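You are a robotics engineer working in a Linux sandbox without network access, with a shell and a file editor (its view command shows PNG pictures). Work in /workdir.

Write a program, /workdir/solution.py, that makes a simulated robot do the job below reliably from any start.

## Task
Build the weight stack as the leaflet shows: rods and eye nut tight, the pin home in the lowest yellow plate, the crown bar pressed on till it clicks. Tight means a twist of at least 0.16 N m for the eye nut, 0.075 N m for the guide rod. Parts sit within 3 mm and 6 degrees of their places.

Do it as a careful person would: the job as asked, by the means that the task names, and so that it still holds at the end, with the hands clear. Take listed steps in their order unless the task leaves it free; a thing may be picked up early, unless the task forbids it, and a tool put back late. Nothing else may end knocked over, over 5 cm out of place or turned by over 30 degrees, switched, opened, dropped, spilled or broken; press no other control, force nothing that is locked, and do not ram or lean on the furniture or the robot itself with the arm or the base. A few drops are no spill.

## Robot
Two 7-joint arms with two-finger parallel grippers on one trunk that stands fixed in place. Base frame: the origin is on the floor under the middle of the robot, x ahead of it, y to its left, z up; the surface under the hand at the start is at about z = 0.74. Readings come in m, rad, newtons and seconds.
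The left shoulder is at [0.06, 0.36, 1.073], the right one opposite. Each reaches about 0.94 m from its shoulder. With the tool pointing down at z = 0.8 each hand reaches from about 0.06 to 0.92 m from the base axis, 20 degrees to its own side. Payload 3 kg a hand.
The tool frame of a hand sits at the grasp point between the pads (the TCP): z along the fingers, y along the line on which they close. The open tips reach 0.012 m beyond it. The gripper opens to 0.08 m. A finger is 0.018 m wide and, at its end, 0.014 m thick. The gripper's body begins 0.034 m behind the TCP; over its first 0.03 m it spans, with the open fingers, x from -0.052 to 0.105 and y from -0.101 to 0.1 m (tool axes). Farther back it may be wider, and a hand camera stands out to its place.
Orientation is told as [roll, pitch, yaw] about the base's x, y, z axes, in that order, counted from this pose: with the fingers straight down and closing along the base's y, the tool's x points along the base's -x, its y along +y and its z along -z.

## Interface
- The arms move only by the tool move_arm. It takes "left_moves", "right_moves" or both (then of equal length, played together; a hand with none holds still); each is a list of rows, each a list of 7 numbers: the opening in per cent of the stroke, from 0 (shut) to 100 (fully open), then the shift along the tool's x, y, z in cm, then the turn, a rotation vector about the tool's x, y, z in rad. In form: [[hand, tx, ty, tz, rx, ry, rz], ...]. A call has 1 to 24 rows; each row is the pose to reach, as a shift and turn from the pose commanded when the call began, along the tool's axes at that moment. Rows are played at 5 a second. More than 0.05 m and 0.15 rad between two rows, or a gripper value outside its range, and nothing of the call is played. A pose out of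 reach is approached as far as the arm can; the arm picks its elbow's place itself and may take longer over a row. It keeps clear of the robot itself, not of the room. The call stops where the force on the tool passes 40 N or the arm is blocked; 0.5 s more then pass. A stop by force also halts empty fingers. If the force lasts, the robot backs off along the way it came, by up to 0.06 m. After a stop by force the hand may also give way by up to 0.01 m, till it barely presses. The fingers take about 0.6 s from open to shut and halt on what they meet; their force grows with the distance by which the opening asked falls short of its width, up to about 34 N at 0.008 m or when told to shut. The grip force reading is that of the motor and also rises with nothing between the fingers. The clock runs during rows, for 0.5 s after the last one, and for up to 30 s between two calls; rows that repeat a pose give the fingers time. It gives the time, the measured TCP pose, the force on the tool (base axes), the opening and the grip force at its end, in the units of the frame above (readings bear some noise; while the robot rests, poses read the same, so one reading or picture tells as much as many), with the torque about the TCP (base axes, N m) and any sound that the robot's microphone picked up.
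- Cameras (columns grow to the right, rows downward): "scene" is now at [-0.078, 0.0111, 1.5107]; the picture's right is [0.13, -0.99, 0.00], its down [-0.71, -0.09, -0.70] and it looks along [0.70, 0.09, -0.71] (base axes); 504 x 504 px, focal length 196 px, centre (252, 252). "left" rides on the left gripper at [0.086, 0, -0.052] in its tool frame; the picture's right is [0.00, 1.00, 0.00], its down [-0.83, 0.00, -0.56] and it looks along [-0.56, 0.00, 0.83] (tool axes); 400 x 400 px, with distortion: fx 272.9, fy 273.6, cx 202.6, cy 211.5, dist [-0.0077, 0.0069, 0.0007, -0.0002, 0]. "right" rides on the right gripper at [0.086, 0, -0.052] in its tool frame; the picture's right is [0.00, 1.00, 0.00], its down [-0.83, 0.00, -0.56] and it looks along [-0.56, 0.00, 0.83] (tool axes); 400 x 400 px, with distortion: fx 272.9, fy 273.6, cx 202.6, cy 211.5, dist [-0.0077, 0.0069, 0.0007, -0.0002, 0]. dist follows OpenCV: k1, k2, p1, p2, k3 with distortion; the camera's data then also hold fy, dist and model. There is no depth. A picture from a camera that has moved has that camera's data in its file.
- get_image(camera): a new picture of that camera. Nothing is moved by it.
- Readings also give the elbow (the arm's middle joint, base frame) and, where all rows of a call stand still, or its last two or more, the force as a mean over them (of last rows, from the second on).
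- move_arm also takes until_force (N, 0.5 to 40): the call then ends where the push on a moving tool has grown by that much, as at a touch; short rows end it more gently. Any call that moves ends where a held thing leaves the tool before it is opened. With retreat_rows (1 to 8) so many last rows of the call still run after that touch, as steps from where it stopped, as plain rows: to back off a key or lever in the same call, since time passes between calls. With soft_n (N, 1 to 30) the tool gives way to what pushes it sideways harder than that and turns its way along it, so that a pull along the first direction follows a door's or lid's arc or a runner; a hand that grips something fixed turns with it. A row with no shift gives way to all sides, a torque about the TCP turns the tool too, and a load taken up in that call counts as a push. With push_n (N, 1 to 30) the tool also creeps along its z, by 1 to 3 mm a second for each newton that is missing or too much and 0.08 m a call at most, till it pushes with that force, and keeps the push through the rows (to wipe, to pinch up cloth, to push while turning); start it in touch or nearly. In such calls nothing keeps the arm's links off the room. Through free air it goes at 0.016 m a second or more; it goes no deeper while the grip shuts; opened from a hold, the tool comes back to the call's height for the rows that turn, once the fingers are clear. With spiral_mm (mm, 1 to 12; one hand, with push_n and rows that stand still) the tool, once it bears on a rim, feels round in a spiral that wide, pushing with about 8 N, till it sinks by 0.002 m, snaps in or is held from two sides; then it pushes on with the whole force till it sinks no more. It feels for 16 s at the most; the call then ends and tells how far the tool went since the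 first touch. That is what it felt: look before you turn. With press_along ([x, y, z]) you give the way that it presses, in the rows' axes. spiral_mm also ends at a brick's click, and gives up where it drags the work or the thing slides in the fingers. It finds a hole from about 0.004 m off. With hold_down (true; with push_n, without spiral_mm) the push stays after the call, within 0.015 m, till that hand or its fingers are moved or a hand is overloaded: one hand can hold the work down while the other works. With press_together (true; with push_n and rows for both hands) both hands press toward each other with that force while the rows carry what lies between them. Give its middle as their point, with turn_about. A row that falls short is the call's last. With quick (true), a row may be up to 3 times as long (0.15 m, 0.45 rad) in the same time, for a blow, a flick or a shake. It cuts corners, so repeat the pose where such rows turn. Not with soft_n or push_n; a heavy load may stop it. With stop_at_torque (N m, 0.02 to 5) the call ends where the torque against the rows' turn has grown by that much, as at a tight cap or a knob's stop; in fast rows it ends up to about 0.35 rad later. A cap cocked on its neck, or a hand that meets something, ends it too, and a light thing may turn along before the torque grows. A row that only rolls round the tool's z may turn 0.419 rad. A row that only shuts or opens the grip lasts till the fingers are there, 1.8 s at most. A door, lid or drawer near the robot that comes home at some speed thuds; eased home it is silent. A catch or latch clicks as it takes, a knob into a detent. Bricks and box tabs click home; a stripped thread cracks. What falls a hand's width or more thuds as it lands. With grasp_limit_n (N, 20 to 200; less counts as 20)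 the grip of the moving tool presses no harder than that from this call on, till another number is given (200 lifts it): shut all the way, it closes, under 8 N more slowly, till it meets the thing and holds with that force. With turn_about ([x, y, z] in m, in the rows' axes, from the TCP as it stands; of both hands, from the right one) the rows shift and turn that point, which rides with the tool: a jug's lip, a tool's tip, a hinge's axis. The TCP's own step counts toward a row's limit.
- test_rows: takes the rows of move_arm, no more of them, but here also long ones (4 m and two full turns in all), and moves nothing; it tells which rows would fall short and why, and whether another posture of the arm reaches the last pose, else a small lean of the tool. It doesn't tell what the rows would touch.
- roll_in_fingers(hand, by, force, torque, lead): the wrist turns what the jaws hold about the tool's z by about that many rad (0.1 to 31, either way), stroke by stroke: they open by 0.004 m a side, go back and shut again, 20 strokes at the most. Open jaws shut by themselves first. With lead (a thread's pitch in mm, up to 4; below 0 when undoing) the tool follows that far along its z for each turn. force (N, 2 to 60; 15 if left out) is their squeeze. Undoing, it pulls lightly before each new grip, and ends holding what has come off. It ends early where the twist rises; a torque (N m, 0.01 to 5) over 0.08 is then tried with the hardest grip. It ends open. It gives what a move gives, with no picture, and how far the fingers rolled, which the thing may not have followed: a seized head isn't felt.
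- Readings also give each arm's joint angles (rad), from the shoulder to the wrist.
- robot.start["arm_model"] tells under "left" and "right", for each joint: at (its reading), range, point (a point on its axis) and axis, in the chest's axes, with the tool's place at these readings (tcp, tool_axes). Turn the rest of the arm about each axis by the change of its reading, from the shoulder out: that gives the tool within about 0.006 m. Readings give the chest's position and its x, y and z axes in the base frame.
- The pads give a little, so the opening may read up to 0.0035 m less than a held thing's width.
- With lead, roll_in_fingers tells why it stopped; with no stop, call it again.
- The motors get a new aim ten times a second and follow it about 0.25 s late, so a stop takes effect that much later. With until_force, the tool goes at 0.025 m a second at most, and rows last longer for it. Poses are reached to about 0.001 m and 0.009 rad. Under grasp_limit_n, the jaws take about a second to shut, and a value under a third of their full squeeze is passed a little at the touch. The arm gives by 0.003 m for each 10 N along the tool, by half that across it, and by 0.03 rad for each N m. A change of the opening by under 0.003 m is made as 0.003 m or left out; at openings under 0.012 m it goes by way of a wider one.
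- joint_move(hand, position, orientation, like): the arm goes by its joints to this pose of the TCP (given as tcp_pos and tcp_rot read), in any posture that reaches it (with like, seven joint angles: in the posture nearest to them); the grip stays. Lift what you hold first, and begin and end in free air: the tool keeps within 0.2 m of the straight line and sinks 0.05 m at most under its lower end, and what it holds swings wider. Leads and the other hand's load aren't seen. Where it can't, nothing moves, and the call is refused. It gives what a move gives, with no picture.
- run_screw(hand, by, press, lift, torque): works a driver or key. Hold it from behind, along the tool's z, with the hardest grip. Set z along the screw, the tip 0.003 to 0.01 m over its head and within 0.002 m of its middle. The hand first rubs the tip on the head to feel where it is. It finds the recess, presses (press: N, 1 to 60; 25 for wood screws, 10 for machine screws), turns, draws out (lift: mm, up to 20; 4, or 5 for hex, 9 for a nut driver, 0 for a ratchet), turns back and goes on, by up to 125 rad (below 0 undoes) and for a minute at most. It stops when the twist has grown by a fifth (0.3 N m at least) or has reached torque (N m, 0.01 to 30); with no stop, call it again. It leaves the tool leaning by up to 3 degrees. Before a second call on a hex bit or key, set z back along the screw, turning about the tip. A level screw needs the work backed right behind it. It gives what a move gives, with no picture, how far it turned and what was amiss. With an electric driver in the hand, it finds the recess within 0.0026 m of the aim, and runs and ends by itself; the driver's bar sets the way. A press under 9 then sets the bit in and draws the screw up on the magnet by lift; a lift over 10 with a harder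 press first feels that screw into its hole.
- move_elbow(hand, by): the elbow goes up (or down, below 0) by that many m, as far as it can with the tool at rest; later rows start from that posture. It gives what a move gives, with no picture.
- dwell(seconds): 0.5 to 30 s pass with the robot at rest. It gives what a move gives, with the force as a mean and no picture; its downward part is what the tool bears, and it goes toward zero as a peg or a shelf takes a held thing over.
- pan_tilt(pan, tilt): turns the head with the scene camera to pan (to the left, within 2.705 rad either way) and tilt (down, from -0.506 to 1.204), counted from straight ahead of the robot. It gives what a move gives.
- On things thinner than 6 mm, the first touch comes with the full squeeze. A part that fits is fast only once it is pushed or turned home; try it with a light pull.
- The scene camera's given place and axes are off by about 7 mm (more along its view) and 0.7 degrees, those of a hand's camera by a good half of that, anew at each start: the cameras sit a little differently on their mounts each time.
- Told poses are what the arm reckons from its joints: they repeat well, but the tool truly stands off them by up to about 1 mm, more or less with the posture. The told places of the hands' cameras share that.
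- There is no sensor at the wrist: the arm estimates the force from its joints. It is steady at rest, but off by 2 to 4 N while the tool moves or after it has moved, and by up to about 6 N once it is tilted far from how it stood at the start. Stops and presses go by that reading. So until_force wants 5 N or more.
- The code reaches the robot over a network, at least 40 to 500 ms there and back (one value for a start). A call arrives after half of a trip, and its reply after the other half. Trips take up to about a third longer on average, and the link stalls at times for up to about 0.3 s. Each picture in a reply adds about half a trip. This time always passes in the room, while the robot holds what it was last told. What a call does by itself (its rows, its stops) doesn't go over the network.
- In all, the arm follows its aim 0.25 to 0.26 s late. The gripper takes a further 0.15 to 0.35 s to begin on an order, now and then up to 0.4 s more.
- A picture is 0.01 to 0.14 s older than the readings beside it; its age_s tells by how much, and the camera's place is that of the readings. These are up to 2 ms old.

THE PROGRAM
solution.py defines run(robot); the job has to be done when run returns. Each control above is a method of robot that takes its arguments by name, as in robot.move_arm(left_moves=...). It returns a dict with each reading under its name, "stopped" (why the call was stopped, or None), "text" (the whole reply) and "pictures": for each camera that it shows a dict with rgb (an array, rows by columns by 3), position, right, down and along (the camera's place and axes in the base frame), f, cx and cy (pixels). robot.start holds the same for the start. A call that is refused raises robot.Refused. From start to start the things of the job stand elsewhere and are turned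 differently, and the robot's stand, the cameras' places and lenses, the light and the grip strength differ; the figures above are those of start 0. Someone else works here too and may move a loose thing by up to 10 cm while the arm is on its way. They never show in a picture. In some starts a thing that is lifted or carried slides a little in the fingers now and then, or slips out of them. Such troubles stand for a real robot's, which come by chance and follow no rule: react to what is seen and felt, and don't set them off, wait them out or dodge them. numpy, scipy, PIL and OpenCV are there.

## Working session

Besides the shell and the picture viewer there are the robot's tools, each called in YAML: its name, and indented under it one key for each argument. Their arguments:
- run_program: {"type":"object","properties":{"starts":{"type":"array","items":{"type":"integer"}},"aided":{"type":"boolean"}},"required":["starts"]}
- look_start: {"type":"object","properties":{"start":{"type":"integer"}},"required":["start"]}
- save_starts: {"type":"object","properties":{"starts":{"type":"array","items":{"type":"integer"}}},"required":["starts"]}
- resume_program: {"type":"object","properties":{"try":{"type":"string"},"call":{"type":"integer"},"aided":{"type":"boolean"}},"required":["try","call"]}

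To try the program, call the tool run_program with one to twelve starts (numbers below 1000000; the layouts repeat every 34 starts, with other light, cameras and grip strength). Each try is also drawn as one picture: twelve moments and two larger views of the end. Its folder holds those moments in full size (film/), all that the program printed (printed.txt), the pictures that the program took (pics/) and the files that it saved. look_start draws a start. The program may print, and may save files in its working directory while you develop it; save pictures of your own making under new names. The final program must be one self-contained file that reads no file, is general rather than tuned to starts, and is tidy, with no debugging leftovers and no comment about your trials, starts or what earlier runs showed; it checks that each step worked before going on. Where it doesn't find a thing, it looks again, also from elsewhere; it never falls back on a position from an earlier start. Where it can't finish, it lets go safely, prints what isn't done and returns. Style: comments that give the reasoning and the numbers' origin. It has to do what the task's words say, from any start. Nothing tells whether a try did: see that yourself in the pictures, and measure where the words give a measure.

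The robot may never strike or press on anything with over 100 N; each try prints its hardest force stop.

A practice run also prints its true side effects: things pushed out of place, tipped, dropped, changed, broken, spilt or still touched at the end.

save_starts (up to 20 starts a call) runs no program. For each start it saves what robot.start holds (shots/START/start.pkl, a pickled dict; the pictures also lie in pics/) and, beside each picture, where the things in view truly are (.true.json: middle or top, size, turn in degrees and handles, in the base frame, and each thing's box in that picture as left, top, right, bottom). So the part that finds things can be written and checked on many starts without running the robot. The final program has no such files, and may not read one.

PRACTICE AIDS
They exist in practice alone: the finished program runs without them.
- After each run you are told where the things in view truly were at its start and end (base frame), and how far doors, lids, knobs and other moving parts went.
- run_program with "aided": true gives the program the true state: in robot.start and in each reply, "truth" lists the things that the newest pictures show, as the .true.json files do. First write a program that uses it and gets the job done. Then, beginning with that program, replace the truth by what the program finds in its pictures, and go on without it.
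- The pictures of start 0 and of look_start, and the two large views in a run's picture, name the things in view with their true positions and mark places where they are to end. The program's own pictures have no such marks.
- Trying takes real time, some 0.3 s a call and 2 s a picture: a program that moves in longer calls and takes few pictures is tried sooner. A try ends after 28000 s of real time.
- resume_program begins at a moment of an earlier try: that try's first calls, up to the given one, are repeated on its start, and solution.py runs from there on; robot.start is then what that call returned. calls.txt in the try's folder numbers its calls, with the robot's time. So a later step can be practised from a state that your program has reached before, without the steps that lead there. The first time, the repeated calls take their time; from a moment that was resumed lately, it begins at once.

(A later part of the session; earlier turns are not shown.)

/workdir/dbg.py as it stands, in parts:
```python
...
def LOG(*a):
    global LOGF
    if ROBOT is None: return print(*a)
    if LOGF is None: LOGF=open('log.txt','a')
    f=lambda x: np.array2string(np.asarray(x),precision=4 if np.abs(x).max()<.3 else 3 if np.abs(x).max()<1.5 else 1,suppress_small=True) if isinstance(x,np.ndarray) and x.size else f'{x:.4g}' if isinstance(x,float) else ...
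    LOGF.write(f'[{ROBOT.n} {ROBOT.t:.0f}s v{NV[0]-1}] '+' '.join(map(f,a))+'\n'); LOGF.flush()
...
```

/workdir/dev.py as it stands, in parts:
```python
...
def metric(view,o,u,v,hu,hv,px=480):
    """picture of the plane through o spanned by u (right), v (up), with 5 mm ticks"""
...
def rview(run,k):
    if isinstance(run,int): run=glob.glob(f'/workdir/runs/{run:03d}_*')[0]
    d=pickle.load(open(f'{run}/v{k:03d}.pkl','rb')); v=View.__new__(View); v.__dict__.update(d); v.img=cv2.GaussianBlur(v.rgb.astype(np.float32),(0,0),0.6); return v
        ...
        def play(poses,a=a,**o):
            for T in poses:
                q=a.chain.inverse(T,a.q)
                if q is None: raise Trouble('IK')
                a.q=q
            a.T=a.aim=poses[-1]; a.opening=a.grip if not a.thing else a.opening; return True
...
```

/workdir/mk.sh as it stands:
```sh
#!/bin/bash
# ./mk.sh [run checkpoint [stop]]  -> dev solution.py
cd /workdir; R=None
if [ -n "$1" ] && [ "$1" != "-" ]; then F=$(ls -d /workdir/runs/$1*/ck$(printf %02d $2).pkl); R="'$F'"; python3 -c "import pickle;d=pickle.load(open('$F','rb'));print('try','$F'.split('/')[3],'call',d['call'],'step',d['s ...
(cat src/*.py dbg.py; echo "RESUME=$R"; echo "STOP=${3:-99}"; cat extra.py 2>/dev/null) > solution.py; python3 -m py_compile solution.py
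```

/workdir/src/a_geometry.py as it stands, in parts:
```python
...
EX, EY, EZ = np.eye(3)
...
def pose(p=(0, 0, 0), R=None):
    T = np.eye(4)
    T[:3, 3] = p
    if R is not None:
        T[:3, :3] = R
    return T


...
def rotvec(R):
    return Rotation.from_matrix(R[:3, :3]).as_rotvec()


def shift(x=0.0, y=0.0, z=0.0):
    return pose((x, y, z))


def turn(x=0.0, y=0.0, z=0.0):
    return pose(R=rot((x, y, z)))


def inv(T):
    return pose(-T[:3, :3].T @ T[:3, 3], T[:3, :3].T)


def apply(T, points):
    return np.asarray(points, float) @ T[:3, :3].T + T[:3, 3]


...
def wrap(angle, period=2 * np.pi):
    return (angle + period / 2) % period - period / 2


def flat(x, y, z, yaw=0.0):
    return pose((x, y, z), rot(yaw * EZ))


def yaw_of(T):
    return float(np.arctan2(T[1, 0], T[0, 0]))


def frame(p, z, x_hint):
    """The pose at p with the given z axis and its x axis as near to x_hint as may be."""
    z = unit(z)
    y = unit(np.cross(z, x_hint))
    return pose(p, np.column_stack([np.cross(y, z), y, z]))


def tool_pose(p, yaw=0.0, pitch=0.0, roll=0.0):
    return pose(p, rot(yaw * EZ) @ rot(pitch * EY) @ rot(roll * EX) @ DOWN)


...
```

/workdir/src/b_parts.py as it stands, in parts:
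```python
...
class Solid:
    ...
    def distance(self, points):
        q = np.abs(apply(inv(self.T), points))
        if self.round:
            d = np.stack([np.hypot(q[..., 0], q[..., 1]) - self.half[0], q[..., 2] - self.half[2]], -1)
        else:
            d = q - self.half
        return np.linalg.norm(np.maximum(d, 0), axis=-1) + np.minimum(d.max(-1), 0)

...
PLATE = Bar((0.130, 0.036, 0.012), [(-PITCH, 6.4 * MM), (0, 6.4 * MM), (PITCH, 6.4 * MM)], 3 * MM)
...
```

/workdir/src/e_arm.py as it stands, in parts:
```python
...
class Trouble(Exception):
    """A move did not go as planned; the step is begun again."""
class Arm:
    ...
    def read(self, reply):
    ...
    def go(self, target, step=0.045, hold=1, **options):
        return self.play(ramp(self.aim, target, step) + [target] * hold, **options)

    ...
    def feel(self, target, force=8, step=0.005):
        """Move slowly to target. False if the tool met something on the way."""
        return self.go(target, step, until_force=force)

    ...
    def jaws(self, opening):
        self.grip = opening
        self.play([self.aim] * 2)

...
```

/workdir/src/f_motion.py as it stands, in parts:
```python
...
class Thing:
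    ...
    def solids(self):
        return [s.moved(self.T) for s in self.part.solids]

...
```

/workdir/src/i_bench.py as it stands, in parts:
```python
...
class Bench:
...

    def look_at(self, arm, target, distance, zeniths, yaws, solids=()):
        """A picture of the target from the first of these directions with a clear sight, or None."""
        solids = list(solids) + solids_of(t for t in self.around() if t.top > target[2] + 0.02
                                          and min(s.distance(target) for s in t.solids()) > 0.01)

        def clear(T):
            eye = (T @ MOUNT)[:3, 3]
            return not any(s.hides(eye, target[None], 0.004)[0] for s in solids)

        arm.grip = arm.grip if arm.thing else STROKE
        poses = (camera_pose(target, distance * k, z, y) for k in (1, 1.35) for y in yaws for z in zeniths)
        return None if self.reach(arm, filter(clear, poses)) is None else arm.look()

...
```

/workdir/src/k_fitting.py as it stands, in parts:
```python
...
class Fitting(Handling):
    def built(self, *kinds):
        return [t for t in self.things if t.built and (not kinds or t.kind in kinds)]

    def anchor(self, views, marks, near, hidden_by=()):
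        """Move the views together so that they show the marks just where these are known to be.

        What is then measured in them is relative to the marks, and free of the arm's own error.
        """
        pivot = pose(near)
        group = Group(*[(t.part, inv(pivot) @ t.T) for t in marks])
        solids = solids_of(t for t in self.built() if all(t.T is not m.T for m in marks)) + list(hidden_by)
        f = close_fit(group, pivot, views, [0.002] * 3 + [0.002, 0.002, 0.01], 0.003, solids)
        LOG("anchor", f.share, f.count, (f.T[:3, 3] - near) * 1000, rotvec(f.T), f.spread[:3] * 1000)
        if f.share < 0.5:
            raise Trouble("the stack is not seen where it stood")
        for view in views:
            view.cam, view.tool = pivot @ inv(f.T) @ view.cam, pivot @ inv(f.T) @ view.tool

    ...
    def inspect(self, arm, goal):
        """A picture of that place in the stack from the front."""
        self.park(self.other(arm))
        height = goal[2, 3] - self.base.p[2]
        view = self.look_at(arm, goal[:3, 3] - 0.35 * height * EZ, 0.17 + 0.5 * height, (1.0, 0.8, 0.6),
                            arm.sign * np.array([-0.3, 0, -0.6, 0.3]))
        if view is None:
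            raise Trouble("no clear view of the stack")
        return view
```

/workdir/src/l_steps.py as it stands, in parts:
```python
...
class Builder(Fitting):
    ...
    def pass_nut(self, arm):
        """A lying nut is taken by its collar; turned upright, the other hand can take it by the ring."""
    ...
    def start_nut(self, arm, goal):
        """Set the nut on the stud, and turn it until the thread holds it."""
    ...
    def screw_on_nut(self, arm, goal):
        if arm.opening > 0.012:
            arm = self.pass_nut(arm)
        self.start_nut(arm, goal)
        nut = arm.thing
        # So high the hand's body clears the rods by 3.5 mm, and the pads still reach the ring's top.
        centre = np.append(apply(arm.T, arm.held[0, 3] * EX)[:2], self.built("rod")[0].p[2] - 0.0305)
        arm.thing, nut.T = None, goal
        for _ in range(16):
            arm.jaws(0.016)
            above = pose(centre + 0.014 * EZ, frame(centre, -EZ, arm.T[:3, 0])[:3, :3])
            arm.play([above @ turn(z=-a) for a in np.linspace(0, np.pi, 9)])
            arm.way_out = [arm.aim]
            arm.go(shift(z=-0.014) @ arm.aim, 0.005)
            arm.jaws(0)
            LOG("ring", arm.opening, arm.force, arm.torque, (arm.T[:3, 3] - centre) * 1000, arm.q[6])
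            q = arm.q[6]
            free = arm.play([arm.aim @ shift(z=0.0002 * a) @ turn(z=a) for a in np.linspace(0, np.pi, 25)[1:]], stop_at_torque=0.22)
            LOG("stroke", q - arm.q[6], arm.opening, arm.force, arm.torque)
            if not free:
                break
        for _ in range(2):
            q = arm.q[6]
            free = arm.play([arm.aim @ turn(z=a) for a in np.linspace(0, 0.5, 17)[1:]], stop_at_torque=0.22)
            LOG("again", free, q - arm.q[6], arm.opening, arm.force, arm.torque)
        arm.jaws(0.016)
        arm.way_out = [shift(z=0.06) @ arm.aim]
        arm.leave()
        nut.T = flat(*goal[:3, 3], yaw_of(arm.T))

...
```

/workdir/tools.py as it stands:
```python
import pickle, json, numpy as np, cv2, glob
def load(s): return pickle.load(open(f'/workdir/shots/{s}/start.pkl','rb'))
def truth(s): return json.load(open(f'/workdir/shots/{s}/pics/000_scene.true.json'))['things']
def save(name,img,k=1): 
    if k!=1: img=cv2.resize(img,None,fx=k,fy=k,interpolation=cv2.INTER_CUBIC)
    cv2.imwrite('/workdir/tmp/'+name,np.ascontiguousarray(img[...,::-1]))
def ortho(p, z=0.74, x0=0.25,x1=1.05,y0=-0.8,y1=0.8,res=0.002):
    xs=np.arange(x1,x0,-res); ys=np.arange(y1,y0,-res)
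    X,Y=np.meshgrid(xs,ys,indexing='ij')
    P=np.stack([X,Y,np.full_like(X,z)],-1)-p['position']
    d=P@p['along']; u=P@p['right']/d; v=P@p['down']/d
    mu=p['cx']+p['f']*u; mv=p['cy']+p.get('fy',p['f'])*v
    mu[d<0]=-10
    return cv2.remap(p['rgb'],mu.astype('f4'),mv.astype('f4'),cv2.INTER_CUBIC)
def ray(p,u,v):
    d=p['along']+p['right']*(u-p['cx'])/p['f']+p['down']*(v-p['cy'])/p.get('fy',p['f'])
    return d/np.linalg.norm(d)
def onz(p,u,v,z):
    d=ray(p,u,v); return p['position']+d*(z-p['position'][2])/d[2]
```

View /workdir/tmp/a.png

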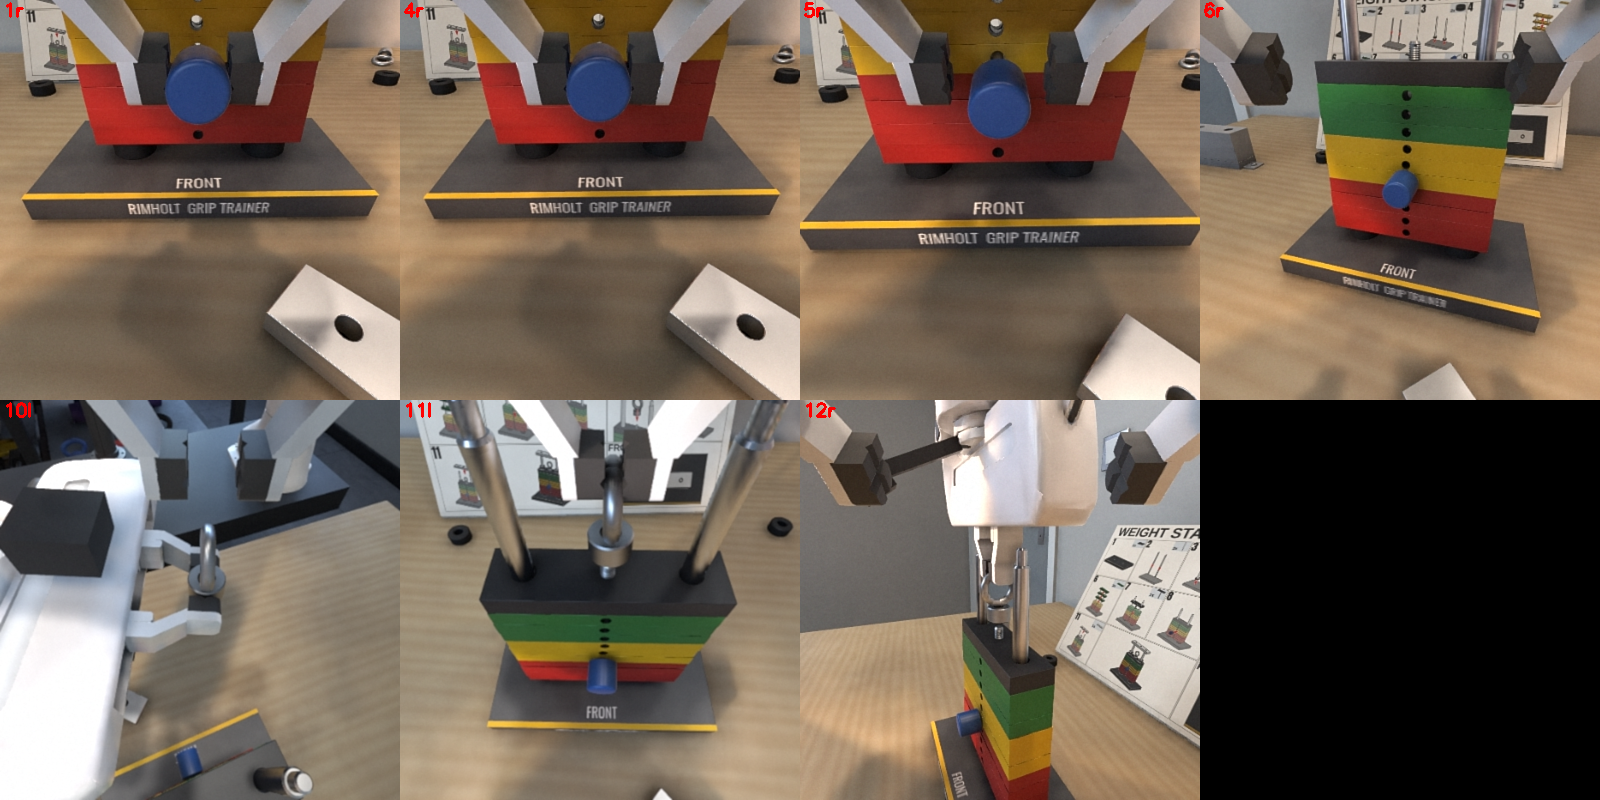

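```bash
cd /workdir && python3 - <<'E'
p='src/k_fitting.py'; s=open(p).read()
s=s.replace('''        if f.share < 0.5:
            raise Trouble("the stack is not seen where it stood")''','''        # The joints between plates of one colour do not show.
        if f.share < (0.25 if marks[0].part is PLATE else 0.5):
            raise Trouble("the stack is not seen where it stood")''')
open(p,'w').write(s)
E
./mk.sh 026_start1 17
```

```text
try 026_start1 call 658 step 15
```

resume_program:
  try: "026_start1"
  call: 658

```text
start 1: the program ran to its end; ended at 2115 s after 232 calls; force stops 0; side effects: none; picture: runs/029_start1/film.png
truly, at the start (base frame, m): red stack plate middle [0.575, 0.129, 0.746], turned -7.0 degrees; red stack plate middle [0.498, -0.26, 0.746], turned -11.0 degrees; red stack plate middle [0.593, 0.407, 0.746], turned 27.0 degrees; red stack plate middle [0.688, -0.234, 0.746], turned -95.0 degrees; yellow stack plate middle [0.503, -0.183, 0.746], turned -4.0 degrees; yellow stack plate middle [0.481, 0.206, 0.746], turned -15.0 degrees; yellow stack plate middle [0.5, -0.416, 0.746], turned 177.0 degrees; green stack plate middle [0.42, 0.303, 0.746], turned 165.0 degrees; green stack plate middle [0.561, -0.345, 0.746], turned 9.0 degrees; green stack plate middle [0.679, 0.172, 0.746], turned -91.0 degrees; head plate middle [0.695, -0.395, 0.82], turned -90.0 degrees; selector pin middle [0.68, -0.003, 0.751], turned -91.0 degrees; rubber buffer middle [0.748, 0.162, 0.747], turned 122.0 degrees; rubber buffer middle [0.407, 0.06, 0.747], turned 146.0 degrees; rubber buffer middle [0.774, -0.297, 0.747], turned 146.0 degrees; rubber buffer middle [0.687, -0.115, 0.747], turned -137.0 degrees
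truly, at the end (base frame, m): red stack plate middle [0.56, -0.04, 0.778], turned 90.0 degrees; red stack plate middle [0.56, -0.039, 0.79], turned -90.0 degrees; red stack plate middle [0.56, -0.039, 0.814], turned -90.0 degrees; red stack plate middle [0.56, -0.04, 0.802], turned 90.0 degrees; yellow stack plate middle [0.56, -0.04, 0.826], turned -90.0 degrees; yellow stack plate middle [0.56, -0.039, 0.838], turned 90.0 degrees; yellow stack plate middle [0.56, -0.04, 0.85], turned 90.0 degrees; green stack plate middle [0.56, -0.04, 0.886], turned -90.0 degrees; green stack plate middle [0.56, -0.039, 0.874], turned 90.0 degrees; green stack plate middle [0.56, -0.04, 0.862], turned 90.0 degrees; head plate middle [0.56, -0.04, 0.842], turned -90.0 degrees; rubber buffer middle [0.774, -0.297, 0.747], turned 146.0 degrees; rubber buffer middle [0.56, -0.085, 0.765], turned -48.0 degrees; eye nut middle [0.56, -0.04, 0.935], turned 98.0 degrees; crown bar middle [0.404, -0.126, 0.746], turned 45.0 degrees; guide rod middle [0.56, 0.005, 0.869], turned -175.0 degrees
nut: no clear view of the stack
FAILED Hopeless('no nut can be found')
```

```bash
cd /workdir; cat runs/029_start1/log.txt | cut -c1-200 | sed -n '12,90p'
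```

```text
[690 1732s v2] pin push [ 0.879 -0.323 -0.323] [-10.3  -6.9   2.7] True
[694 1738s v3] anchor 0.8017 116 [ 0.389 -0.096 -0.263] [-0.0011 -0.0001  0.0025] [0.151  0.0809 0.1673]
[694 1738s v3] sits pin 1 26 [-0.223  1.208 -0.787] [-0.     -0.0007 -0.0076] [1.003 0.361 0.642]
[696 1741s v3] === checkpoint 18 call 696 cpu 2 q3 -0.155 -0.88
[696 1741s v3] --- step 16 nut
[704 1759s v6] confirm nut 0.59456825 [ 0.258 -0.775  0.396]
[709 1769s v6] hold nut right 0.02 30.5
[710 1771s v6] hold nut right 0.02 29.9
[712 1779s v6] hold nut right 0.02 29.9
[715 1787s v7] pass 0.6364 [ 1.8 -0.5  1.5] [-0.0194 -0.0142  0.0322]
[721 1797s v7] hold nut left 0.0065 29.9
[731 1821s v8] anchor 0.756 168 [ 0.22   0.027 -0.325] [-0.0005  0.0001 -0.0019] [0.0614 0.0367 0.0902]
[733 1826s v9] anchor 0.8431 153 [ 0.562 -0.971 -0.366] [-0.0014 -0.0023 -0.0066] [0.145 0.335 0.163]
[733 1826s v9] regard nut 0.8 70 [ 0.364  0.017 -0.051] [0.0067 0.0128 0.0029] [0.2749 0.191  0.1542] [0.0052 0.0088 0.0085]
[739 1838s v9]    !! move_arm stopped in row 5 (left hand): touch
[739 1838s v9] touch nut [-0.2  0.5 -1.8] [2.4 1.7 1.3]
[741 1844s v9] nut turned [0.7 0.3 7.5] [16.6 -1.6  0.7] [-0.26 -0.25 -0.03] [ 0.6  0.4  0.1  1.8 -0.1  0.9 -2.4]
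[742 1846s v9]    !! move_arm stopped in row 6 (left hand): touch
[742 1846s v9] pulled [2.7 0.3 7.4] [ 7.2 -1.4 -3.3] [-0.26 -0.1  -0.21] [ 0.6  0.4  0.1  1.8 -0.1  0.9 -2.4]
[747 1855s v9] ring 0.0062 [1.1 1.3 0.3] [-0.5  -0.01 -0.07] [ 0.323 -0.209  0.726] 0.602
[748 1858s v9]    !! move_arm stopped in row 7 (left hand): the torque grew by the amount asked; the commanded pose is now the measured one
[748 1858s v9] stroke 0.637 0.0062 [1.9 1.4 0.5] [-0.25  0.08  0.01]
[749 1862s v9]    !! move_arm stopped in row 11 (left hand): the torque grew by the amount asked; the commanded pose is now the measured one
[749 1862s v9] again False 0.256 0.0062 [ 0.4  1.5 -0.5] [-0.44 -0.03  0.02]
[750 1866s v9] again True 0.47 0.0062 [0.7 0.1 0.2] [-0.2   0.05  0.1 ]
[759 1887s v12] confirm nut 0.035317283 [ -22.3  -26.3 -161.5]
[767 1912s v15] confirm buffer 0.6667 [0.785 0.028 0.   ]
[771 1920s v15] hold buffer left 0.0273 3.6
[772 1922s v15] hold buffer left 0.0273 3.4
[774 1926s v15] put aside buffer [0.63  0.226 0.747] 0 -0.0002
[783 1944s v18] confirm nut 0.026815372 [-12.8  -0.2  -4.6]
[890 2115s v68] Traceback (most recent call last):
  File "solution.py", line 2287, in run
    if k>=k0 and k<STOP: LOG('--- step',k,s[0]); b.step(*s); checkpoint(b,k+1)
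                                                 ~~~~~~^^^^
  File "solution.py", line 2193, in step
    arm = arm or (self.fetch(kind) if kind in KINDS else self.take_from_fixture(kind))
                  ~~~~~~~~~~^^^^^^
  File "solution.py", line 1790, in fetch
    raise Hopeless(f"no {kind} can be " + ("reached" if self.loose(kind) else "found"))
<run_path>.Hopeless: no nut can be found
```

```bash
cd /workdir && python3 - <<'E'
p='src/l_steps.py'; s=open(p).read()
a=s.index("        for _ in range(16):\n            arm.jaws(0.016)"); b=s.index("        arm.jaws(0.016)\n        arm.way_out = [shift(z=0.06)")
s=s[:a]+'''        total, tight = np.pi, False
        for _ in range(18):
            arm.jaws(0.016)
            above = pose(centre + 0.014 * EZ, frame(centre, -EZ, arm.T[:3, 0])[:3, :3])
            arm.play([above @ turn(z=-a) for a in np.linspace(0, np.pi, 9)])
            arm.way_out = [arm.aim]
            arm.go(shift(z=-0.014) @ arm.aim, 0.005)
            arm.jaws(0)
            LOG("ring", arm.opening, arm.force, arm.torque, (arm.T[:3, 3] - centre) * 1000, arm.q[6])
            start, turned = arm.aim, 0
            while turned < np.pi - 0.05 and not tight:
                to = np.pi if total < 30 else min(np.pi, turned + 0.3)
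                q = arm.q[6]
                free = arm.play([start @ shift(z=0.0002 * a) @ turn(z=a) for a in np.linspace(turned, to, int((to - turned) / (0.135 if total < 30 else 0.05)) + 2)[1:]], stop_at_torque=0.4)
                turned = rotvec(inv(start) @ turn(z=0) @ arm.aim @ turn(z=-1.5))[2] + 1.5
                total += q - arm.q[6]
                LOG("stroke", free, total, turned, arm.opening, arm.squeeze, arm.force, arm.torque)
                tight = arm.opening > 0.0085 or arm.torque[2] > 0.4
            if tight:
                break
'''+s[b:]
open(p,'w').write(s)
p='src/i_bench.py'; s=open(p).read()
s=s.replace('''if t.top > target[2] + 0.02
                                          and min(s.distance(target) for s in t.solids()) > 0.01)''','''if t.top > target[2] + 0.02 and t not in through
                                          and min(s.distance(target) for s in t.solids()) > 0.01)''').replace("yaws, solids=()):\n        \"\"\"A picture","yaws, solids=(), through=()):\n        \"\"\"A picture")
open(p,'w').write(s)
p='src/k_fitting.py'; s=open(p).read()
s=s.replace("arm.sign * np.array([-0.3, 0, -0.6, 0.3]))","arm.sign * np.array([-0.3, 0, -0.6, 0.3]), through=self.built())")
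open(p,'w').write(s)
E
./mk.sh 026_start1 17
```

```text
try 026_start1 call 658 step 15
```

resume_program:
  try: "026_start1"
  call: 658

```text
start 1: the program ran to its end; ended at 2240 s after 284 calls; force stops 0; side effects: none; picture: runs/030_start1/film.png
truly, at the start (base frame, m): red stack plate middle [0.575, 0.129, 0.746], turned -7.0 degrees; red stack plate middle [0.498, -0.26, 0.746], turned -11.0 degrees; red stack plate middle [0.593, 0.407, 0.746], turned 27.0 degrees; red stack plate middle [0.688, -0.234, 0.746], turned -95.0 degrees; yellow stack plate middle [0.503, -0.183, 0.746], turned -4.0 degrees; yellow stack plate middle [0.481, 0.206, 0.746], turned -15.0 degrees; yellow stack plate middle [0.5, -0.416, 0.746], turned 177.0 degrees; green stack plate middle [0.42, 0.303, 0.746], turned 165.0 degrees; green stack plate middle [0.561, -0.345, 0.746], turned 9.0 degrees; green stack plate middle [0.679, 0.172, 0.746], turned -91.0 degrees; head plate middle [0.695, -0.395, 0.82], turned -90.0 degrees; selector pin middle [0.68, -0.003, 0.751], turned -91.0 degrees; rubber buffer middle [0.748, 0.162, 0.747], turned 122.0 degrees; rubber buffer middle [0.407, 0.06, 0.747], turned 146.0 degrees; rubber buffer middle [0.774, -0.297, 0.747], turned 146.0 degrees; rubber buffer middle [0.687, -0.115, 0.747], turned -137.0 degrees
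truly, at the end (base frame, m): red stack plate middle [0.56, -0.04, 0.778], turned 90.0 degrees; red stack plate middle [0.559, -0.039, 0.79], turned -90.0 degrees; red stack plate middle [0.56, -0.039, 0.814], turned -90.0 degrees; red stack plate middle [0.559, -0.039, 0.802], turned 90.0 degrees; yellow stack plate middle [0.56, -0.04, 0.826], turned -90.0 degrees; yellow stack plate middle [0.56, -0.039, 0.838], turned 90.0 degrees; yellow stack plate middle [0.56, -0.04, 0.85], turned 90.0 degrees; green stack plate middle [0.56, -0.039, 0.886], turned -90.0 degrees; green stack plate middle [0.56, -0.039, 0.874], turned 90.0 degrees; green stack plate middle [0.56, -0.039, 0.862], turned 90.0 degrees; head plate middle [0.56, -0.04, 0.842], turned -91.0 degrees; rubber buffer middle [0.774, -0.297, 0.747], turned 146.0 degrees; rubber buffer middle [0.56, -0.085, 0.765], turned -48.0 degrees; eye nut middle [0.56, -0.04, 0.929], turned -25.0 degrees; crown bar middle [0.404, -0.126, 0.746], turned 45.0 degrees; guide rod middle [0.56, 0.005, 0.869], turned -175.0 degrees
nut: left arm: stopped in row 7 (left hand): the held thing left the tool; the commanded pose is now the measured one
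FAILED Hopeless('no nut can be found')
```

```bash
cd /workdir; cat runs/030_start1/log.txt | grep -n -A70 "nut turned" | cut -c1-170 | grep -v "File\|\^\^\|^[0-9]*-    "
```

```text
28:[740 1843s v9] nut turned [1.2 0.5 7.6] [18.9  2.   2.4] [-0.43 -0.04  0.1 ] [ 0.6  0.4  0.1  1.9 -0.1  0.8 -2.4]
29-[741 1845s v9]    !! move_arm stopped in row 6 (left hand): touch
30-[741 1845s v9] pulled [4.4 0.9 7.2] [11.3 -0.5 -3. ] [-0.25 -0.09 -0.01] [ 0.6  0.4  0.1  1.9 -0.1  0.8 -2.4]
31-[746 1854s v9] ring 0.0065 [1.3 0.4 0.7] [-0.08  0.07 -0.02] [-0.217  0.101  0.626] 0.593
32-[748 1861s v9] stroke True 6.158 3.142 0.0065 30.2 [1.2 2.  0.8] [-0.45 -0.04 -0.18]
33-[753 1869s v9] ring 0.0062 [0.7 1.  0. ] [-0.18 -0.12  0.11] [-0.417  0.101  0.526] 0.592
34-[755 1876s v9] stroke True 9.16 3.142 0.0062 29.8 [1.7 1.  0. ] [-0.42  0.11 -0.18]
35-[760 1884s v9] ring 0.0062 [2.2 0.8 0.7] [-0.47  0.02 -0.21] [-0.517  0.001  0.326] 0.602
36-[762 1894s v9] stroke True 12.18 3.142 0.0062 30.3 [1.  0.9 0.5] [-0.36 -0.25 -0.03]
37-[767 1901s v9] ring 0.006 [ 0.   0.3 -0.1] [-0.23 -0.01 -0.1 ] [-0.517  0.401  0.426] 0.6
38-[769 1909s v9] stroke True 15.18 3.142 0.006 30.2 [1.3 1.1 0.3] [-0.55 -0.08 -0.04]
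39-[774 1917s v9] ring 0.006 [1.4 2.5 2. ] [-0.5   0.03 -0.05] [-0.2166 -0.2994  0.0262] 0.606
40-[776 1924s v9] stroke True 18.18 3.142 0.006 29.9 [1.1 1.5 0.1] [-0.41  0.02  0.05]
41-[781 1932s v9] ring 0.006 [ 1.7 -0.6  1. ] [-0.28 -0.02 -0.07] [-0.217 -0.099 -0.474] 0.613
42-[783 1938s v9] stroke True 21.18 3.142 0.006 30.3 [0.2 1.1 0. ] [-0.3  -0.2   0.04]
43-[788 1946s v9] ring 0.006 [1.6 0.6 1.4] [-0.3  -0.02 -0.17] [-1.017  0.101  0.126] 0.621
44-[790 1954s v9] stroke True 24.19 3.142 0.006 30.1 [2.1 0.8 2.8] [-0.41 -0.04 -0.13]
45-[795 1963s v9] ring 0.006 [0.4 2.1 1.1] [-0.5  -0.01  0.01] [-0.717  0.001 -0.474] 0.621
46-[797 1969s v9] stroke True 27.19 3.142 0.006 29.9 [1.4 0.7 0.6] [-0.14 -0.07 -0.17]
47-[802 1978s v9] ring 0.006 [0.7 1.  0.2] [-0.14 -0.1   0.02] [-1.017 -0.299 -0.174] 0.627
48-[804 1984s v9] stroke True 30.19 3.142 0.006 29.8 [4.8 0.1 0.4] [-0.29 -0.14 -0.08]
49-[809 1992s v9] ring 0.006 [ 0.4  0.4 -0.3] [-0.21 -0.16 -0.09] [-0.317 -0.099 -0.474] 0.627
50-[810 1994s v9] stroke True 30.47 0.3 0.006 30.2 [1.2 1.  0.2] [-0.36 -0.07  0.03]
51-[811 1997s v9] stroke True 30.78 0.6 0.006 29.7 [ 0.3  0.1 -0.8] [-0.33 -0.19 -0.12]
52-[812 2000s v9] stroke True 31.06 0.9 0.006 29.9 [0.6 1.4 0.7] [-0.33 -0.16 -0.01]
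53-[813 2002s v9] stroke True 31.35 1.2 0.006 29.3 [ 0.6 -0.2  0.5] [-0.23 -0.02 -0.01]
54-[814 2005s v9] stroke True 31.64 1.5 0.006 29.8 [ 0.5  1.  -0.7] [-0.13 -0.22 -0.12]
55-[815 2007s v9] stroke True 31.91 1.8 0.006 29.6 [ 0.3  1.1 -1.5] [-0.4  -0.02  0.05]
56-[816 2009s v9] stroke True 32.2 2.1 0.006 29.6 [2.5 0.6 1.7] [-0.3  -0.17  0.13]
57-[817 2011s v9] stroke True 32.49 2.4 0.006 29.8 [2.  1.4 0.4] [-0.31 -0.05 -0.35]
58-[818 2013s v9]    !! move_arm stopped in row 4 (left hand): the torque grew by the amount asked; the commanded pose is now the measured one
59-[818 2013s v9] stroke False 32.63 2.559 0.006 30 [2.4 2.6 0.8] [-0.44  0.17 -0.21]
60-[819 2016s v9] stroke True 32.92 2.859 0.006 30.3 [1.9 1.3 1. ] [-0.43  0.09  0.12]
61-[820 2018s v9] stroke True 33.19 3.142 0.006 30.2 [0.3 0.7 0.5] [-0.39 -0.19 -0.12]
62-[825 2026s v9] ring 0.006 [2.3 1.  0.6] [-0.34  0.06  0.06] [-0.2166  0.1006  0.0262] 0.644
63-[826 2028s v9] stroke True 33.48 0.3 0.006 29.9 [2.7 0.6 1.9] [-0.23  0.09  0.02]
64-[827 2030s v9] stroke True 33.77 0.6 0.006 30 [0.1 0.5 0.1] [-0.36 -0.17  0.  ]
65-[828 2032s v9] stroke True 34.05 0.9 0.006 30.1 [ 0.6  0.7 -0.4] [-0.31 -0.17 -0.09]
66-[829 2035s v9] stroke True 34.33 1.2 0.006 30 [ 0.9  1.1 -0.3] [-0.32  0.07 -0.08]
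67-[830 2037s v9] stroke True 34.63 1.5 0.006 29.5 [ 0.7 -0.3  0.9] [-0.19 -0.19 -0.03]
68-[831 2040s v9] stroke True 34.92 1.8 0.006 29.9 [1.2 0.1 0.7] [-0.21 -0.01 -0.19]
69-[832 2042s v9] stroke True 35.21 2.1 0.006 30.6 [0.7 0.3 0.4] [-0.22 -0.08 -0.11]
70-[833 2044s v9] stroke True 35.49 2.4 0.006 29.9 [-1.1  0.7 -0.2] [-0.59 -0.33 -0.15]
71-[834 2046s v9] stroke True 35.77 2.7 0.006 30.2 [0.1 1.2 2.8] [-0.47 -0.26  0.03]
72-[835 2048s v9] stroke True 36.06 3 0.006 30.3 [ 1.8 -0.1 -0.1] [-0.32  0.04 -0.1 ]
73-[836 2049s v9] stroke True 36.18 3.142 0.006 29.9 [ 0.2 -0.8  0. ] [-0.15  0.06 -0.14]
74-[841 2058s v9] ring 0.006 [0.2 2.1 0.4] [-0.57 -0.13 -0.14] [-0.1166 -0.0994  0.0262] 0.646
75-[842 2060s v9]    !! move_arm stopped in row 4 (left hand): the torque grew by the amount asked; the commanded pose is now the measured one
76-[842 2060s v9] stroke False 36.31 0.1344 0.0057 30 [0.7 1.2 1. ] [-0.3   0.01 -0.16]
77-[843 2062s v9] stroke True 36.6 0.4344 0 23.1 [1.7 0.2 5. ] [-0.31 -0.03 -0.21]
78-[844 2064s v9] stroke True 36.88 0.7344 0 23.9 [-1.5 -1.   6.6] [-0.35 -0.22 -0.14]
79-[845 2067s v9] stroke True 37.17 1.034 0 23.4 [0.9 0.3 5.4] [-0.37  0.05 -0.01]
80-[846 2069s v9] stroke True 37.45 1.334 0 23.1 [ 0.  -0.9  6. ] [-0.23  0.02 -0.04]
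81-[847 2071s v9] stroke True 37.73 1.634 0 23.5 [ 0.5 -0.4  5.6] [-0.28  0.05  0.  ]
82-[848 2074s v9] stroke True 38.02 1.934 0 23.2 [1.6 0.4 6.5] [-0.32  0.08 -0.01]
83-[849 2076s v9] stroke True 38.3 2.234 0 23.5 [ 1.  -0.3  6.7] [-0.37 -0.01 -0.1 ]
84-[850 2078s v9] stroke True 38.59 2.534 0 22.9 [ 0.5 -2.4  6.4] [-0.06  0.04 -0.23]
85-[851 2081s v9] stroke True 38.87 2.834 0 23.1 [-0.9 -1.3  8.8] [-0.35  0.03  0.  ]
86-[852 2083s v9] stroke True 39.16 3.134 0 22.8 [-1.9 -0.3  8.3] [-0.37 -0.08  0.1 ]
87-[857 2092s v9] ring 0.006 [0.9 0.  2. ] [-0.25  0.06  0.07] [ 0.583  0.301 -0.174] 0.677
88-[858 2094s v9] stroke True 39.44 0.3 0.006 29.8 [1.1 0.5 0.3] [-0.39 -0.23  0.32]
89-[859 2096s v9]    !! move_arm stopped in row 7 (left hand): the held thing left the tool; the commanded pose is now the measured one
90-[868 2118s v12] confirm nut 0.03704369 [ -28.6  -23.3 -161.5]
91-[942 2240s v46] Traceback (most recent call last):
```

```bash
cd /workdir
python3 - <<'E'
exec(open('/workdir/dev.py').read())
v=rview(28,12); own=rview(28,11); T=own.T
print(T, v.eye)
# plane through the near end of the hand (y=-0.1) and the middle
ims=[]
for y in (-0.1,0.0):
    o=apply(T,(0,y,-0.03))
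    ims.append(metric(v,o,-T[:3,0],-T[:3,2],.06,.06,720))
save('a.png',np.hstack(ims))
E
```

```text
[[-1.     -0.007   0.007   0.5591]
 [-0.007   1.     -0.002  -0.04  ]
 [-0.007  -0.002  -1.      0.97  ]
 [ 0.      0.      0.      1.    ]] [ 0.4735 -0.2564  1.0052]
```

View /workdir/tmp/a.png

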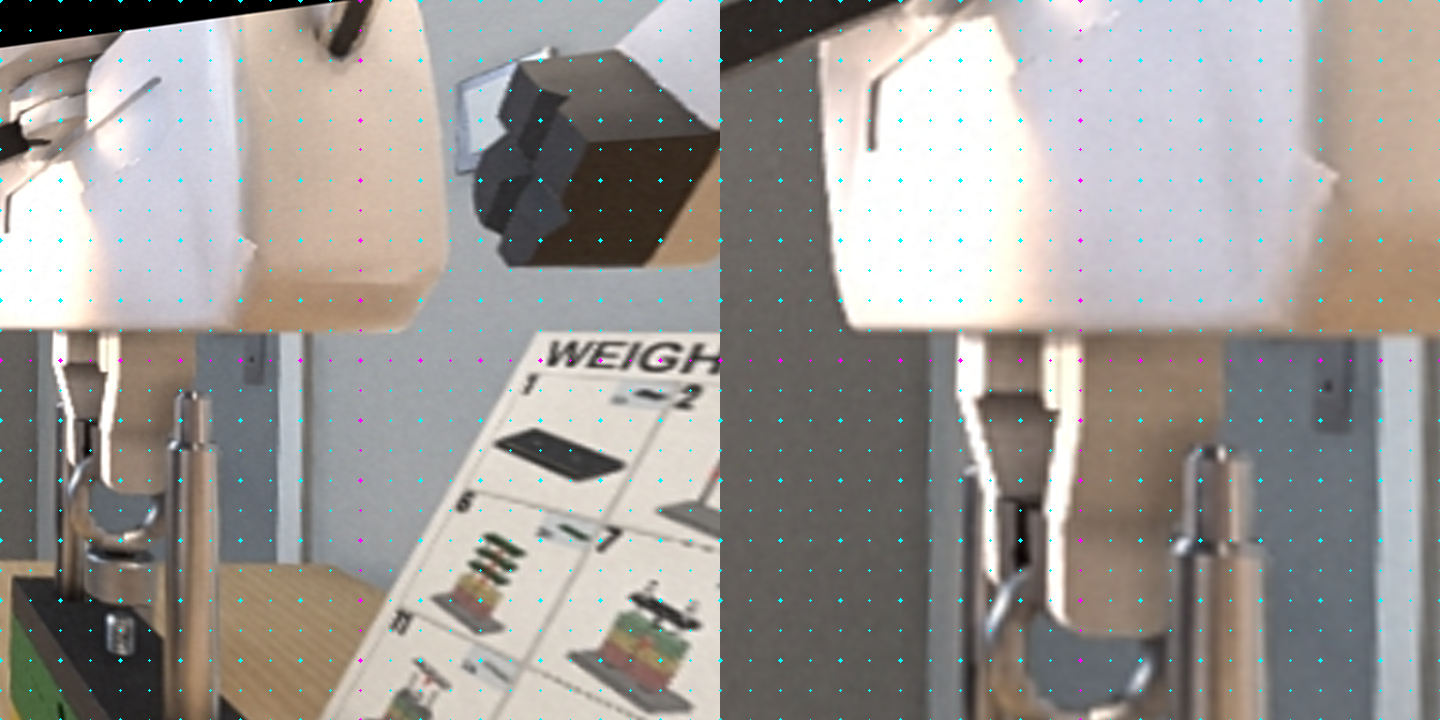

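```bash
cd /workdir && cat > extra.py <<'E'
def exp_nut(self, arm, goal):
    if arm.opening > 0.012: arm = self.pass_nut(arm)
    self.start_nut(arm, goal)
    nut = arm.thing; top = self.built("rod")[0].p[2]
    centre = np.append(goal[:2,3], top - 0.0315)
    arm.thing, nut.T = None, goal
    def ty(): return wrap(yaw_of(arm.T)-np.pi)
    def roll(by,force=20,torque=.24):
        y=ty(); q=arm.q[6]; r=arm.read(self.robot.roll_in_fingers(hand=arm.side, by=by, force=force, torque=torque, lead=1.25))
        arm.aim, arm.grip = arm.T, arm.opening
        LOG('roll',by,'dq',arm.q[6]-q,'yaw',y,ty(),arm.opening,arm.T[:3,3],r['t'])
        return "rose to the torque" in arm.text
    total=np.pi
    for k in range(10):
        arm.jaws(0.016)
        above = pose(centre + 0.014 * EZ, frame(centre, -EZ, arm.T[:3, 0])[:3, :3])
        arm.play([above @ turn(z=-a) for a in np.linspace(0, np.pi, 9)])
        arm.go(shift(z=-0.014) @ arm.aim, 0.005); arm.jaws(0)
        start=arm.aim
        arm.play([start @ turn(z=a) for a in np.linspace(0,np.pi,10)[1:]]); total+=np.pi
        LOG('stroke',total,arm.opening,arm.force,arm.torque,arm.T[2,3])
        if k==0:
            LOG('rest',np.array([arm.read(self.robot.dwell(seconds=s))[arm.side+'_wrist_torque'][2] for s in (.5,.5,.5,.5,3,3,3)]))
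    ring=ty()
    arm.jaws(0.044); arm.by(0.014*EZ)
    for phi in (1.57,.95,.85,.75,0,-.75,-.85,-.95):
        P=tool_pose(np.append(centre[:2],top-.028),-np.pi/2+phi) if phi<1.5 else tool_pose(np.append(centre[:2],top-.028),0)
        arm.go(P,hold=1); ok=arm.feel(shift(z=-.016)@P,5,.001)
        LOG('probe',phi,ok,(arm.T[2,3]-top)*1000,arm.force,arm.q[6]); arm.go(P,.01)
    for k in range(14):
        phi=wrap(ring+np.pi/2+.1,np.pi/2)-.1+0
        across=abs(wrap(ring+np.pi/2-phi,np.pi))>.7
        by=min(.45,phi+.9)
        arm.jaws(.044 if across else .016)
        P=tool_pose(np.append(centre[:2],top-.028),-np.pi/2+phi); arm.go(P,hold=1)
        if not arm.feel(shift(z=-.0115)@P,6,.002): LOG('met',arm.T[2,3]-top); break
        arm.jaws(0); LOG('deep',phi,across,arm.opening,arm.force,arm.torque)
        t=roll(by); ring-=by
        if t:
            LOG('again',roll(.3),roll(.3,30,.35),roll(.3,30,.5))
            break
        arm.by(.0115*EZ)
    arm.jaws(.044); arm.by(.06*EZ); nut.T=flat(*goal[:3,3],ring)
Builder.screw_on_nut=exp_nut
E
./mk.sh 026_start1 17
```

```text
try 026_start1 call 658 step 15
```

resume_program:
  try: "026_start1"
  call: 658

```text
start 1: the program ran to its end; ended at 1992 s after 164 calls; force stops 0; side effects: none; picture: runs/031_start1/film.png
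truly, at the start (base frame, m): red stack plate middle [0.575, 0.129, 0.746], turned -7.0 degrees; red stack plate middle [0.498, -0.26, 0.746], turned -11.0 degrees; red stack plate middle [0.593, 0.407, 0.746], turned 27.0 degrees; red stack plate middle [0.688, -0.234, 0.746], turned -95.0 degrees; yellow stack plate middle [0.503, -0.183, 0.746], turned -4.0 degrees; yellow stack plate middle [0.481, 0.206, 0.746], turned -15.0 degrees; yellow stack plate middle [0.5, -0.416, 0.746], turned 177.0 degrees; green stack plate middle [0.42, 0.303, 0.746], turned 165.0 degrees; green stack plate middle [0.561, -0.345, 0.746], turned 9.0 degrees; green stack plate middle [0.679, 0.172, 0.746], turned -91.0 degrees; head plate middle [0.695, -0.395, 0.82], turned -90.0 degrees; selector pin middle [0.68, -0.003, 0.751], turned -91.0 degrees; rubber buffer middle [0.748, 0.162, 0.747], turned 122.0 degrees; rubber buffer middle [0.407, 0.06, 0.747], turned 146.0 degrees; rubber buffer middle [0.774, -0.297, 0.747], turned 146.0 degrees; rubber buffer middle [0.687, -0.115, 0.747], turned -137.0 degrees
truly, at the end (base frame, m): red stack plate middle [0.56, -0.039, 0.778], turned 90.0 degrees; red stack plate middle [0.559, -0.039, 0.79], turned -90.0 degrees; red stack plate middle [0.56, -0.039, 0.814], turned -90.0 degrees; red stack plate middle [0.559, -0.039, 0.802], turned 90.0 degrees; yellow stack plate middle [0.56, -0.04, 0.826], turned -90.0 degrees; yellow stack plate middle [0.56, -0.039, 0.838], turned 90.0 degrees; yellow stack plate middle [0.56, -0.04, 0.85], turned 90.0 degrees; green stack plate middle [0.56, -0.04, 0.886], turned -90.0 degrees; green stack plate middle [0.56, -0.039, 0.874], turned 90.0 degrees; green stack plate middle [0.56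, -0.039, 0.862], turned 90.0 degrees; head plate middle [0.559, -0.04, 0.842], turned -90.0 degrees; selector pin middle [0.55, -0.039, 0.825], turned 91.0 degrees; rubber buffer middle [0.748, 0.162, 0.747], turned 122.0 degrees; rubber buffer middle [0.774, -0.297, 0.747], turned 146.0 degrees; rubber buffer middle [0.56, -0.085, 0.765], turned -48.0 degrees; eye nut middle [0.559, -0.04, 0.929], turned 177.0 degrees
nut: left arm: a pose was out of reach
FAILED Trouble('left arm: a pose was out of reach')
```

```bash
cd /workdir; cat runs/031_start1/log.txt | grep -A70 "nut turned" | cut -c1-230 | grep -v "File\|\^\^\|^    "
```

```text
[740 1842s v9] nut turned [ 1.1 -0.2  7.5] [10.7 -1.5  1.2] [ 0.02 -0.46  0.02] [ 0.5  0.4  0.2  1.8 -0.   0.9 -2.4]
[741 1844s v9]    !! move_arm stopped in row 5 (left hand): touch
[741 1844s v9] pulled [ 1.3 -0.2  7.5] [ 2.3 -1.6  0.1] [ 0.09 -0.21 -0.07] [ 0.5  0.4  0.2  1.8 -0.   0.9 -2.4]
[748 1856s v9] stroke 6.283 0.0065 [ 7.  -0.4  0. ] [-0.47 -0.16  0.05] 0.9589
[755 1872s v9] rest [0.06 0.07 0.07 0.07 0.06 0.06 0.07]
[762 1884s v9] stroke 9.425 0.0065 [ 5.4  0.9 -0.3] [-0.42 -0.24  0.29] 0.9584
[769 1896s v9] stroke 12.57 0.0062 [6.9 0.4 1.6] [-0.26 -0.2   0.04] 0.9588
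[776 1908s v9] stroke 15.71 0.0062 [ 6.7 -0.2  1.8] [-0.15 -0.35 -0.16] 0.9587
[783 1920s v9] stroke 18.85 0.006 [ 7.8 -1.7 -0.7] [-0.44 -0.27 -0.13] 0.9587
[790 1932s v9] stroke 21.99 0.006 [ 4.1 -0.9  1.2] [-0.4  -0.38 -0.08] 0.9588
[797 1943s v9] stroke 25.13 0.006 [ 5.7  0.  -0.1] [-0.15  0.09 -0.1 ] 0.9583
[804 1955s v9] stroke 28.27 0.006 [6.3 0.1 1.5] [-0.36  0.   -0.09] 0.9585
[811 1967s v9] stroke 31.42 0.006 [ 7.   1.4 -0.1] [-0.38 -0.15  0.02] 0.9585
[818 1979s v9] stroke 34.56 0.006 [6.2 1.1 0.4] [-0.32 -0.4   0.05] 0.9582
[821 1991s v9]    !! move_arm left hand out of reach, approached as far as the arm can: row 14 (row 14: joint 7 at its end (1 is at the shoulder); short by 0.0 m and 0.052 rad)
[822 1992s v9]    !! move_arm left hand out of reach, approached as far as the arm can: row 1 (row 1: joint 7 at its end (1 is at the shoulder); short by 0.005 m and 0.122 rad)
[822 1992s v9] Traceback (most recent call last):
<run_path>.Trouble: left arm: a pose was out of reach

During handling of the above exception, another exception occurred:

Traceback (most recent call last):
<run_path>.Trouble: left arm: a pose was out of reach
```

```bash
cd /workdir && python3 - <<'E'
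s=open('extra.py').read()
s=s.replace("(1.57,.95,.85,.75,0,-.75,-.85,-.95)","(-1.5,-.95,-.85,-.75,0,.75,.85,.95)").replace(" if phi<1.5 else tool_pose(np.append(centre[:2],top-.028),0)","")
s=s.replace("centre = np.append(goal[:2,3], top - 0.0315)","centre = np.append(arm.T[:2,3], top - 0.0315)")
s=s.replace("""        if k==0:
            LOG('rest',np.array([arm.read(self.robot.dwell(seconds=s))[arm.side+'_wrist_torque'][2] for s in (.5,.5,.5,.5,3,3,3)]))
""","").replace("range(10)","range(9)").replace("range(14)","range(22)")
open('extra.py','w').write(s)
E
./mk.sh 026_start1 17
```

```text
try 026_start1 call 658 step 15
```

resume_program:
  try: "026_start1"
  call: 658

```text
start 1: the program ran to its end; ended at 2345 s after 330 calls; force stops 0; side effects: none; picture: runs/032_start1/film.png
truly, at the start (base frame, m): red stack plate middle [0.575, 0.129, 0.746], turned -7.0 degrees; red stack plate middle [0.498, -0.26, 0.746], turned -11.0 degrees; red stack plate middle [0.593, 0.407, 0.746], turned 27.0 degrees; red stack plate middle [0.688, -0.234, 0.746], turned -95.0 degrees; yellow stack plate middle [0.503, -0.183, 0.746], turned -4.0 degrees; yellow stack plate middle [0.481, 0.206, 0.746], turned -15.0 degrees; yellow stack plate middle [0.5, -0.416, 0.746], turned 177.0 degrees; green stack plate middle [0.42, 0.303, 0.746], turned 165.0 degrees; green stack plate middle [0.561, -0.345, 0.746], turned 9.0 degrees; green stack plate middle [0.679, 0.172, 0.746], turned -91.0 degrees; head plate middle [0.695, -0.395, 0.82], turned -90.0 degrees; selector pin middle [0.68, -0.003, 0.751], turned -91.0 degrees; rubber buffer middle [0.748, 0.162, 0.747], turned 122.0 degrees; rubber buffer middle [0.407, 0.06, 0.747], turned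 146.0 degrees; rubber buffer middle [0.774, -0.297, 0.747], turned 146.0 degrees; rubber buffer middle [0.687, -0.115, 0.747], turned -137.0 degrees
truly, at the end (base frame, m): red stack plate middle [0.56, -0.04, 0.778], turned 91.0 degrees; red stack plate middle [0.559, -0.04, 0.79], turned -89.0 degrees; red stack plate middle [0.56, -0.04, 0.814], turned -89.0 degrees; red stack plate middle [0.559, -0.04, 0.802], turned 91.0 degrees; yellow stack plate middle [0.56, -0.04, 0.826], turned -90.0 degrees; yellow stack plate middle [0.56, -0.04, 0.838], turned 91.0 degrees; yellow stack plate middle [0.56, -0.04, 0.85], turned 91.0 degrees; green stack plate middle [0.56, -0.04, 0.886], turned -89.0 degrees; green stack plate middle [0.56, -0.04, 0.874], turned 91.0 degrees; green stack plate middle [0.56, -0.04, 0.862], turned 90.0 degrees; head plate middle [0.559, -0.04, 0.842], turned -90.0 degrees; selector pin middle [0.55, -0.04, 0.825], turned 92.0 degrees; rubber buffer middle [0.56, -0.085, 0.913], turned 32.0 degrees; rubber buffer middle [0.56, 0.005, 0.765], turned 58.0 degrees; rubber buffer middle [0.559, 0.005, 0.913], turned 175.0 degrees; rubber buffer middle [0.56, -0.086, 0.765], turned -48.0 degrees
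done 988 calls 2345.0 s
```

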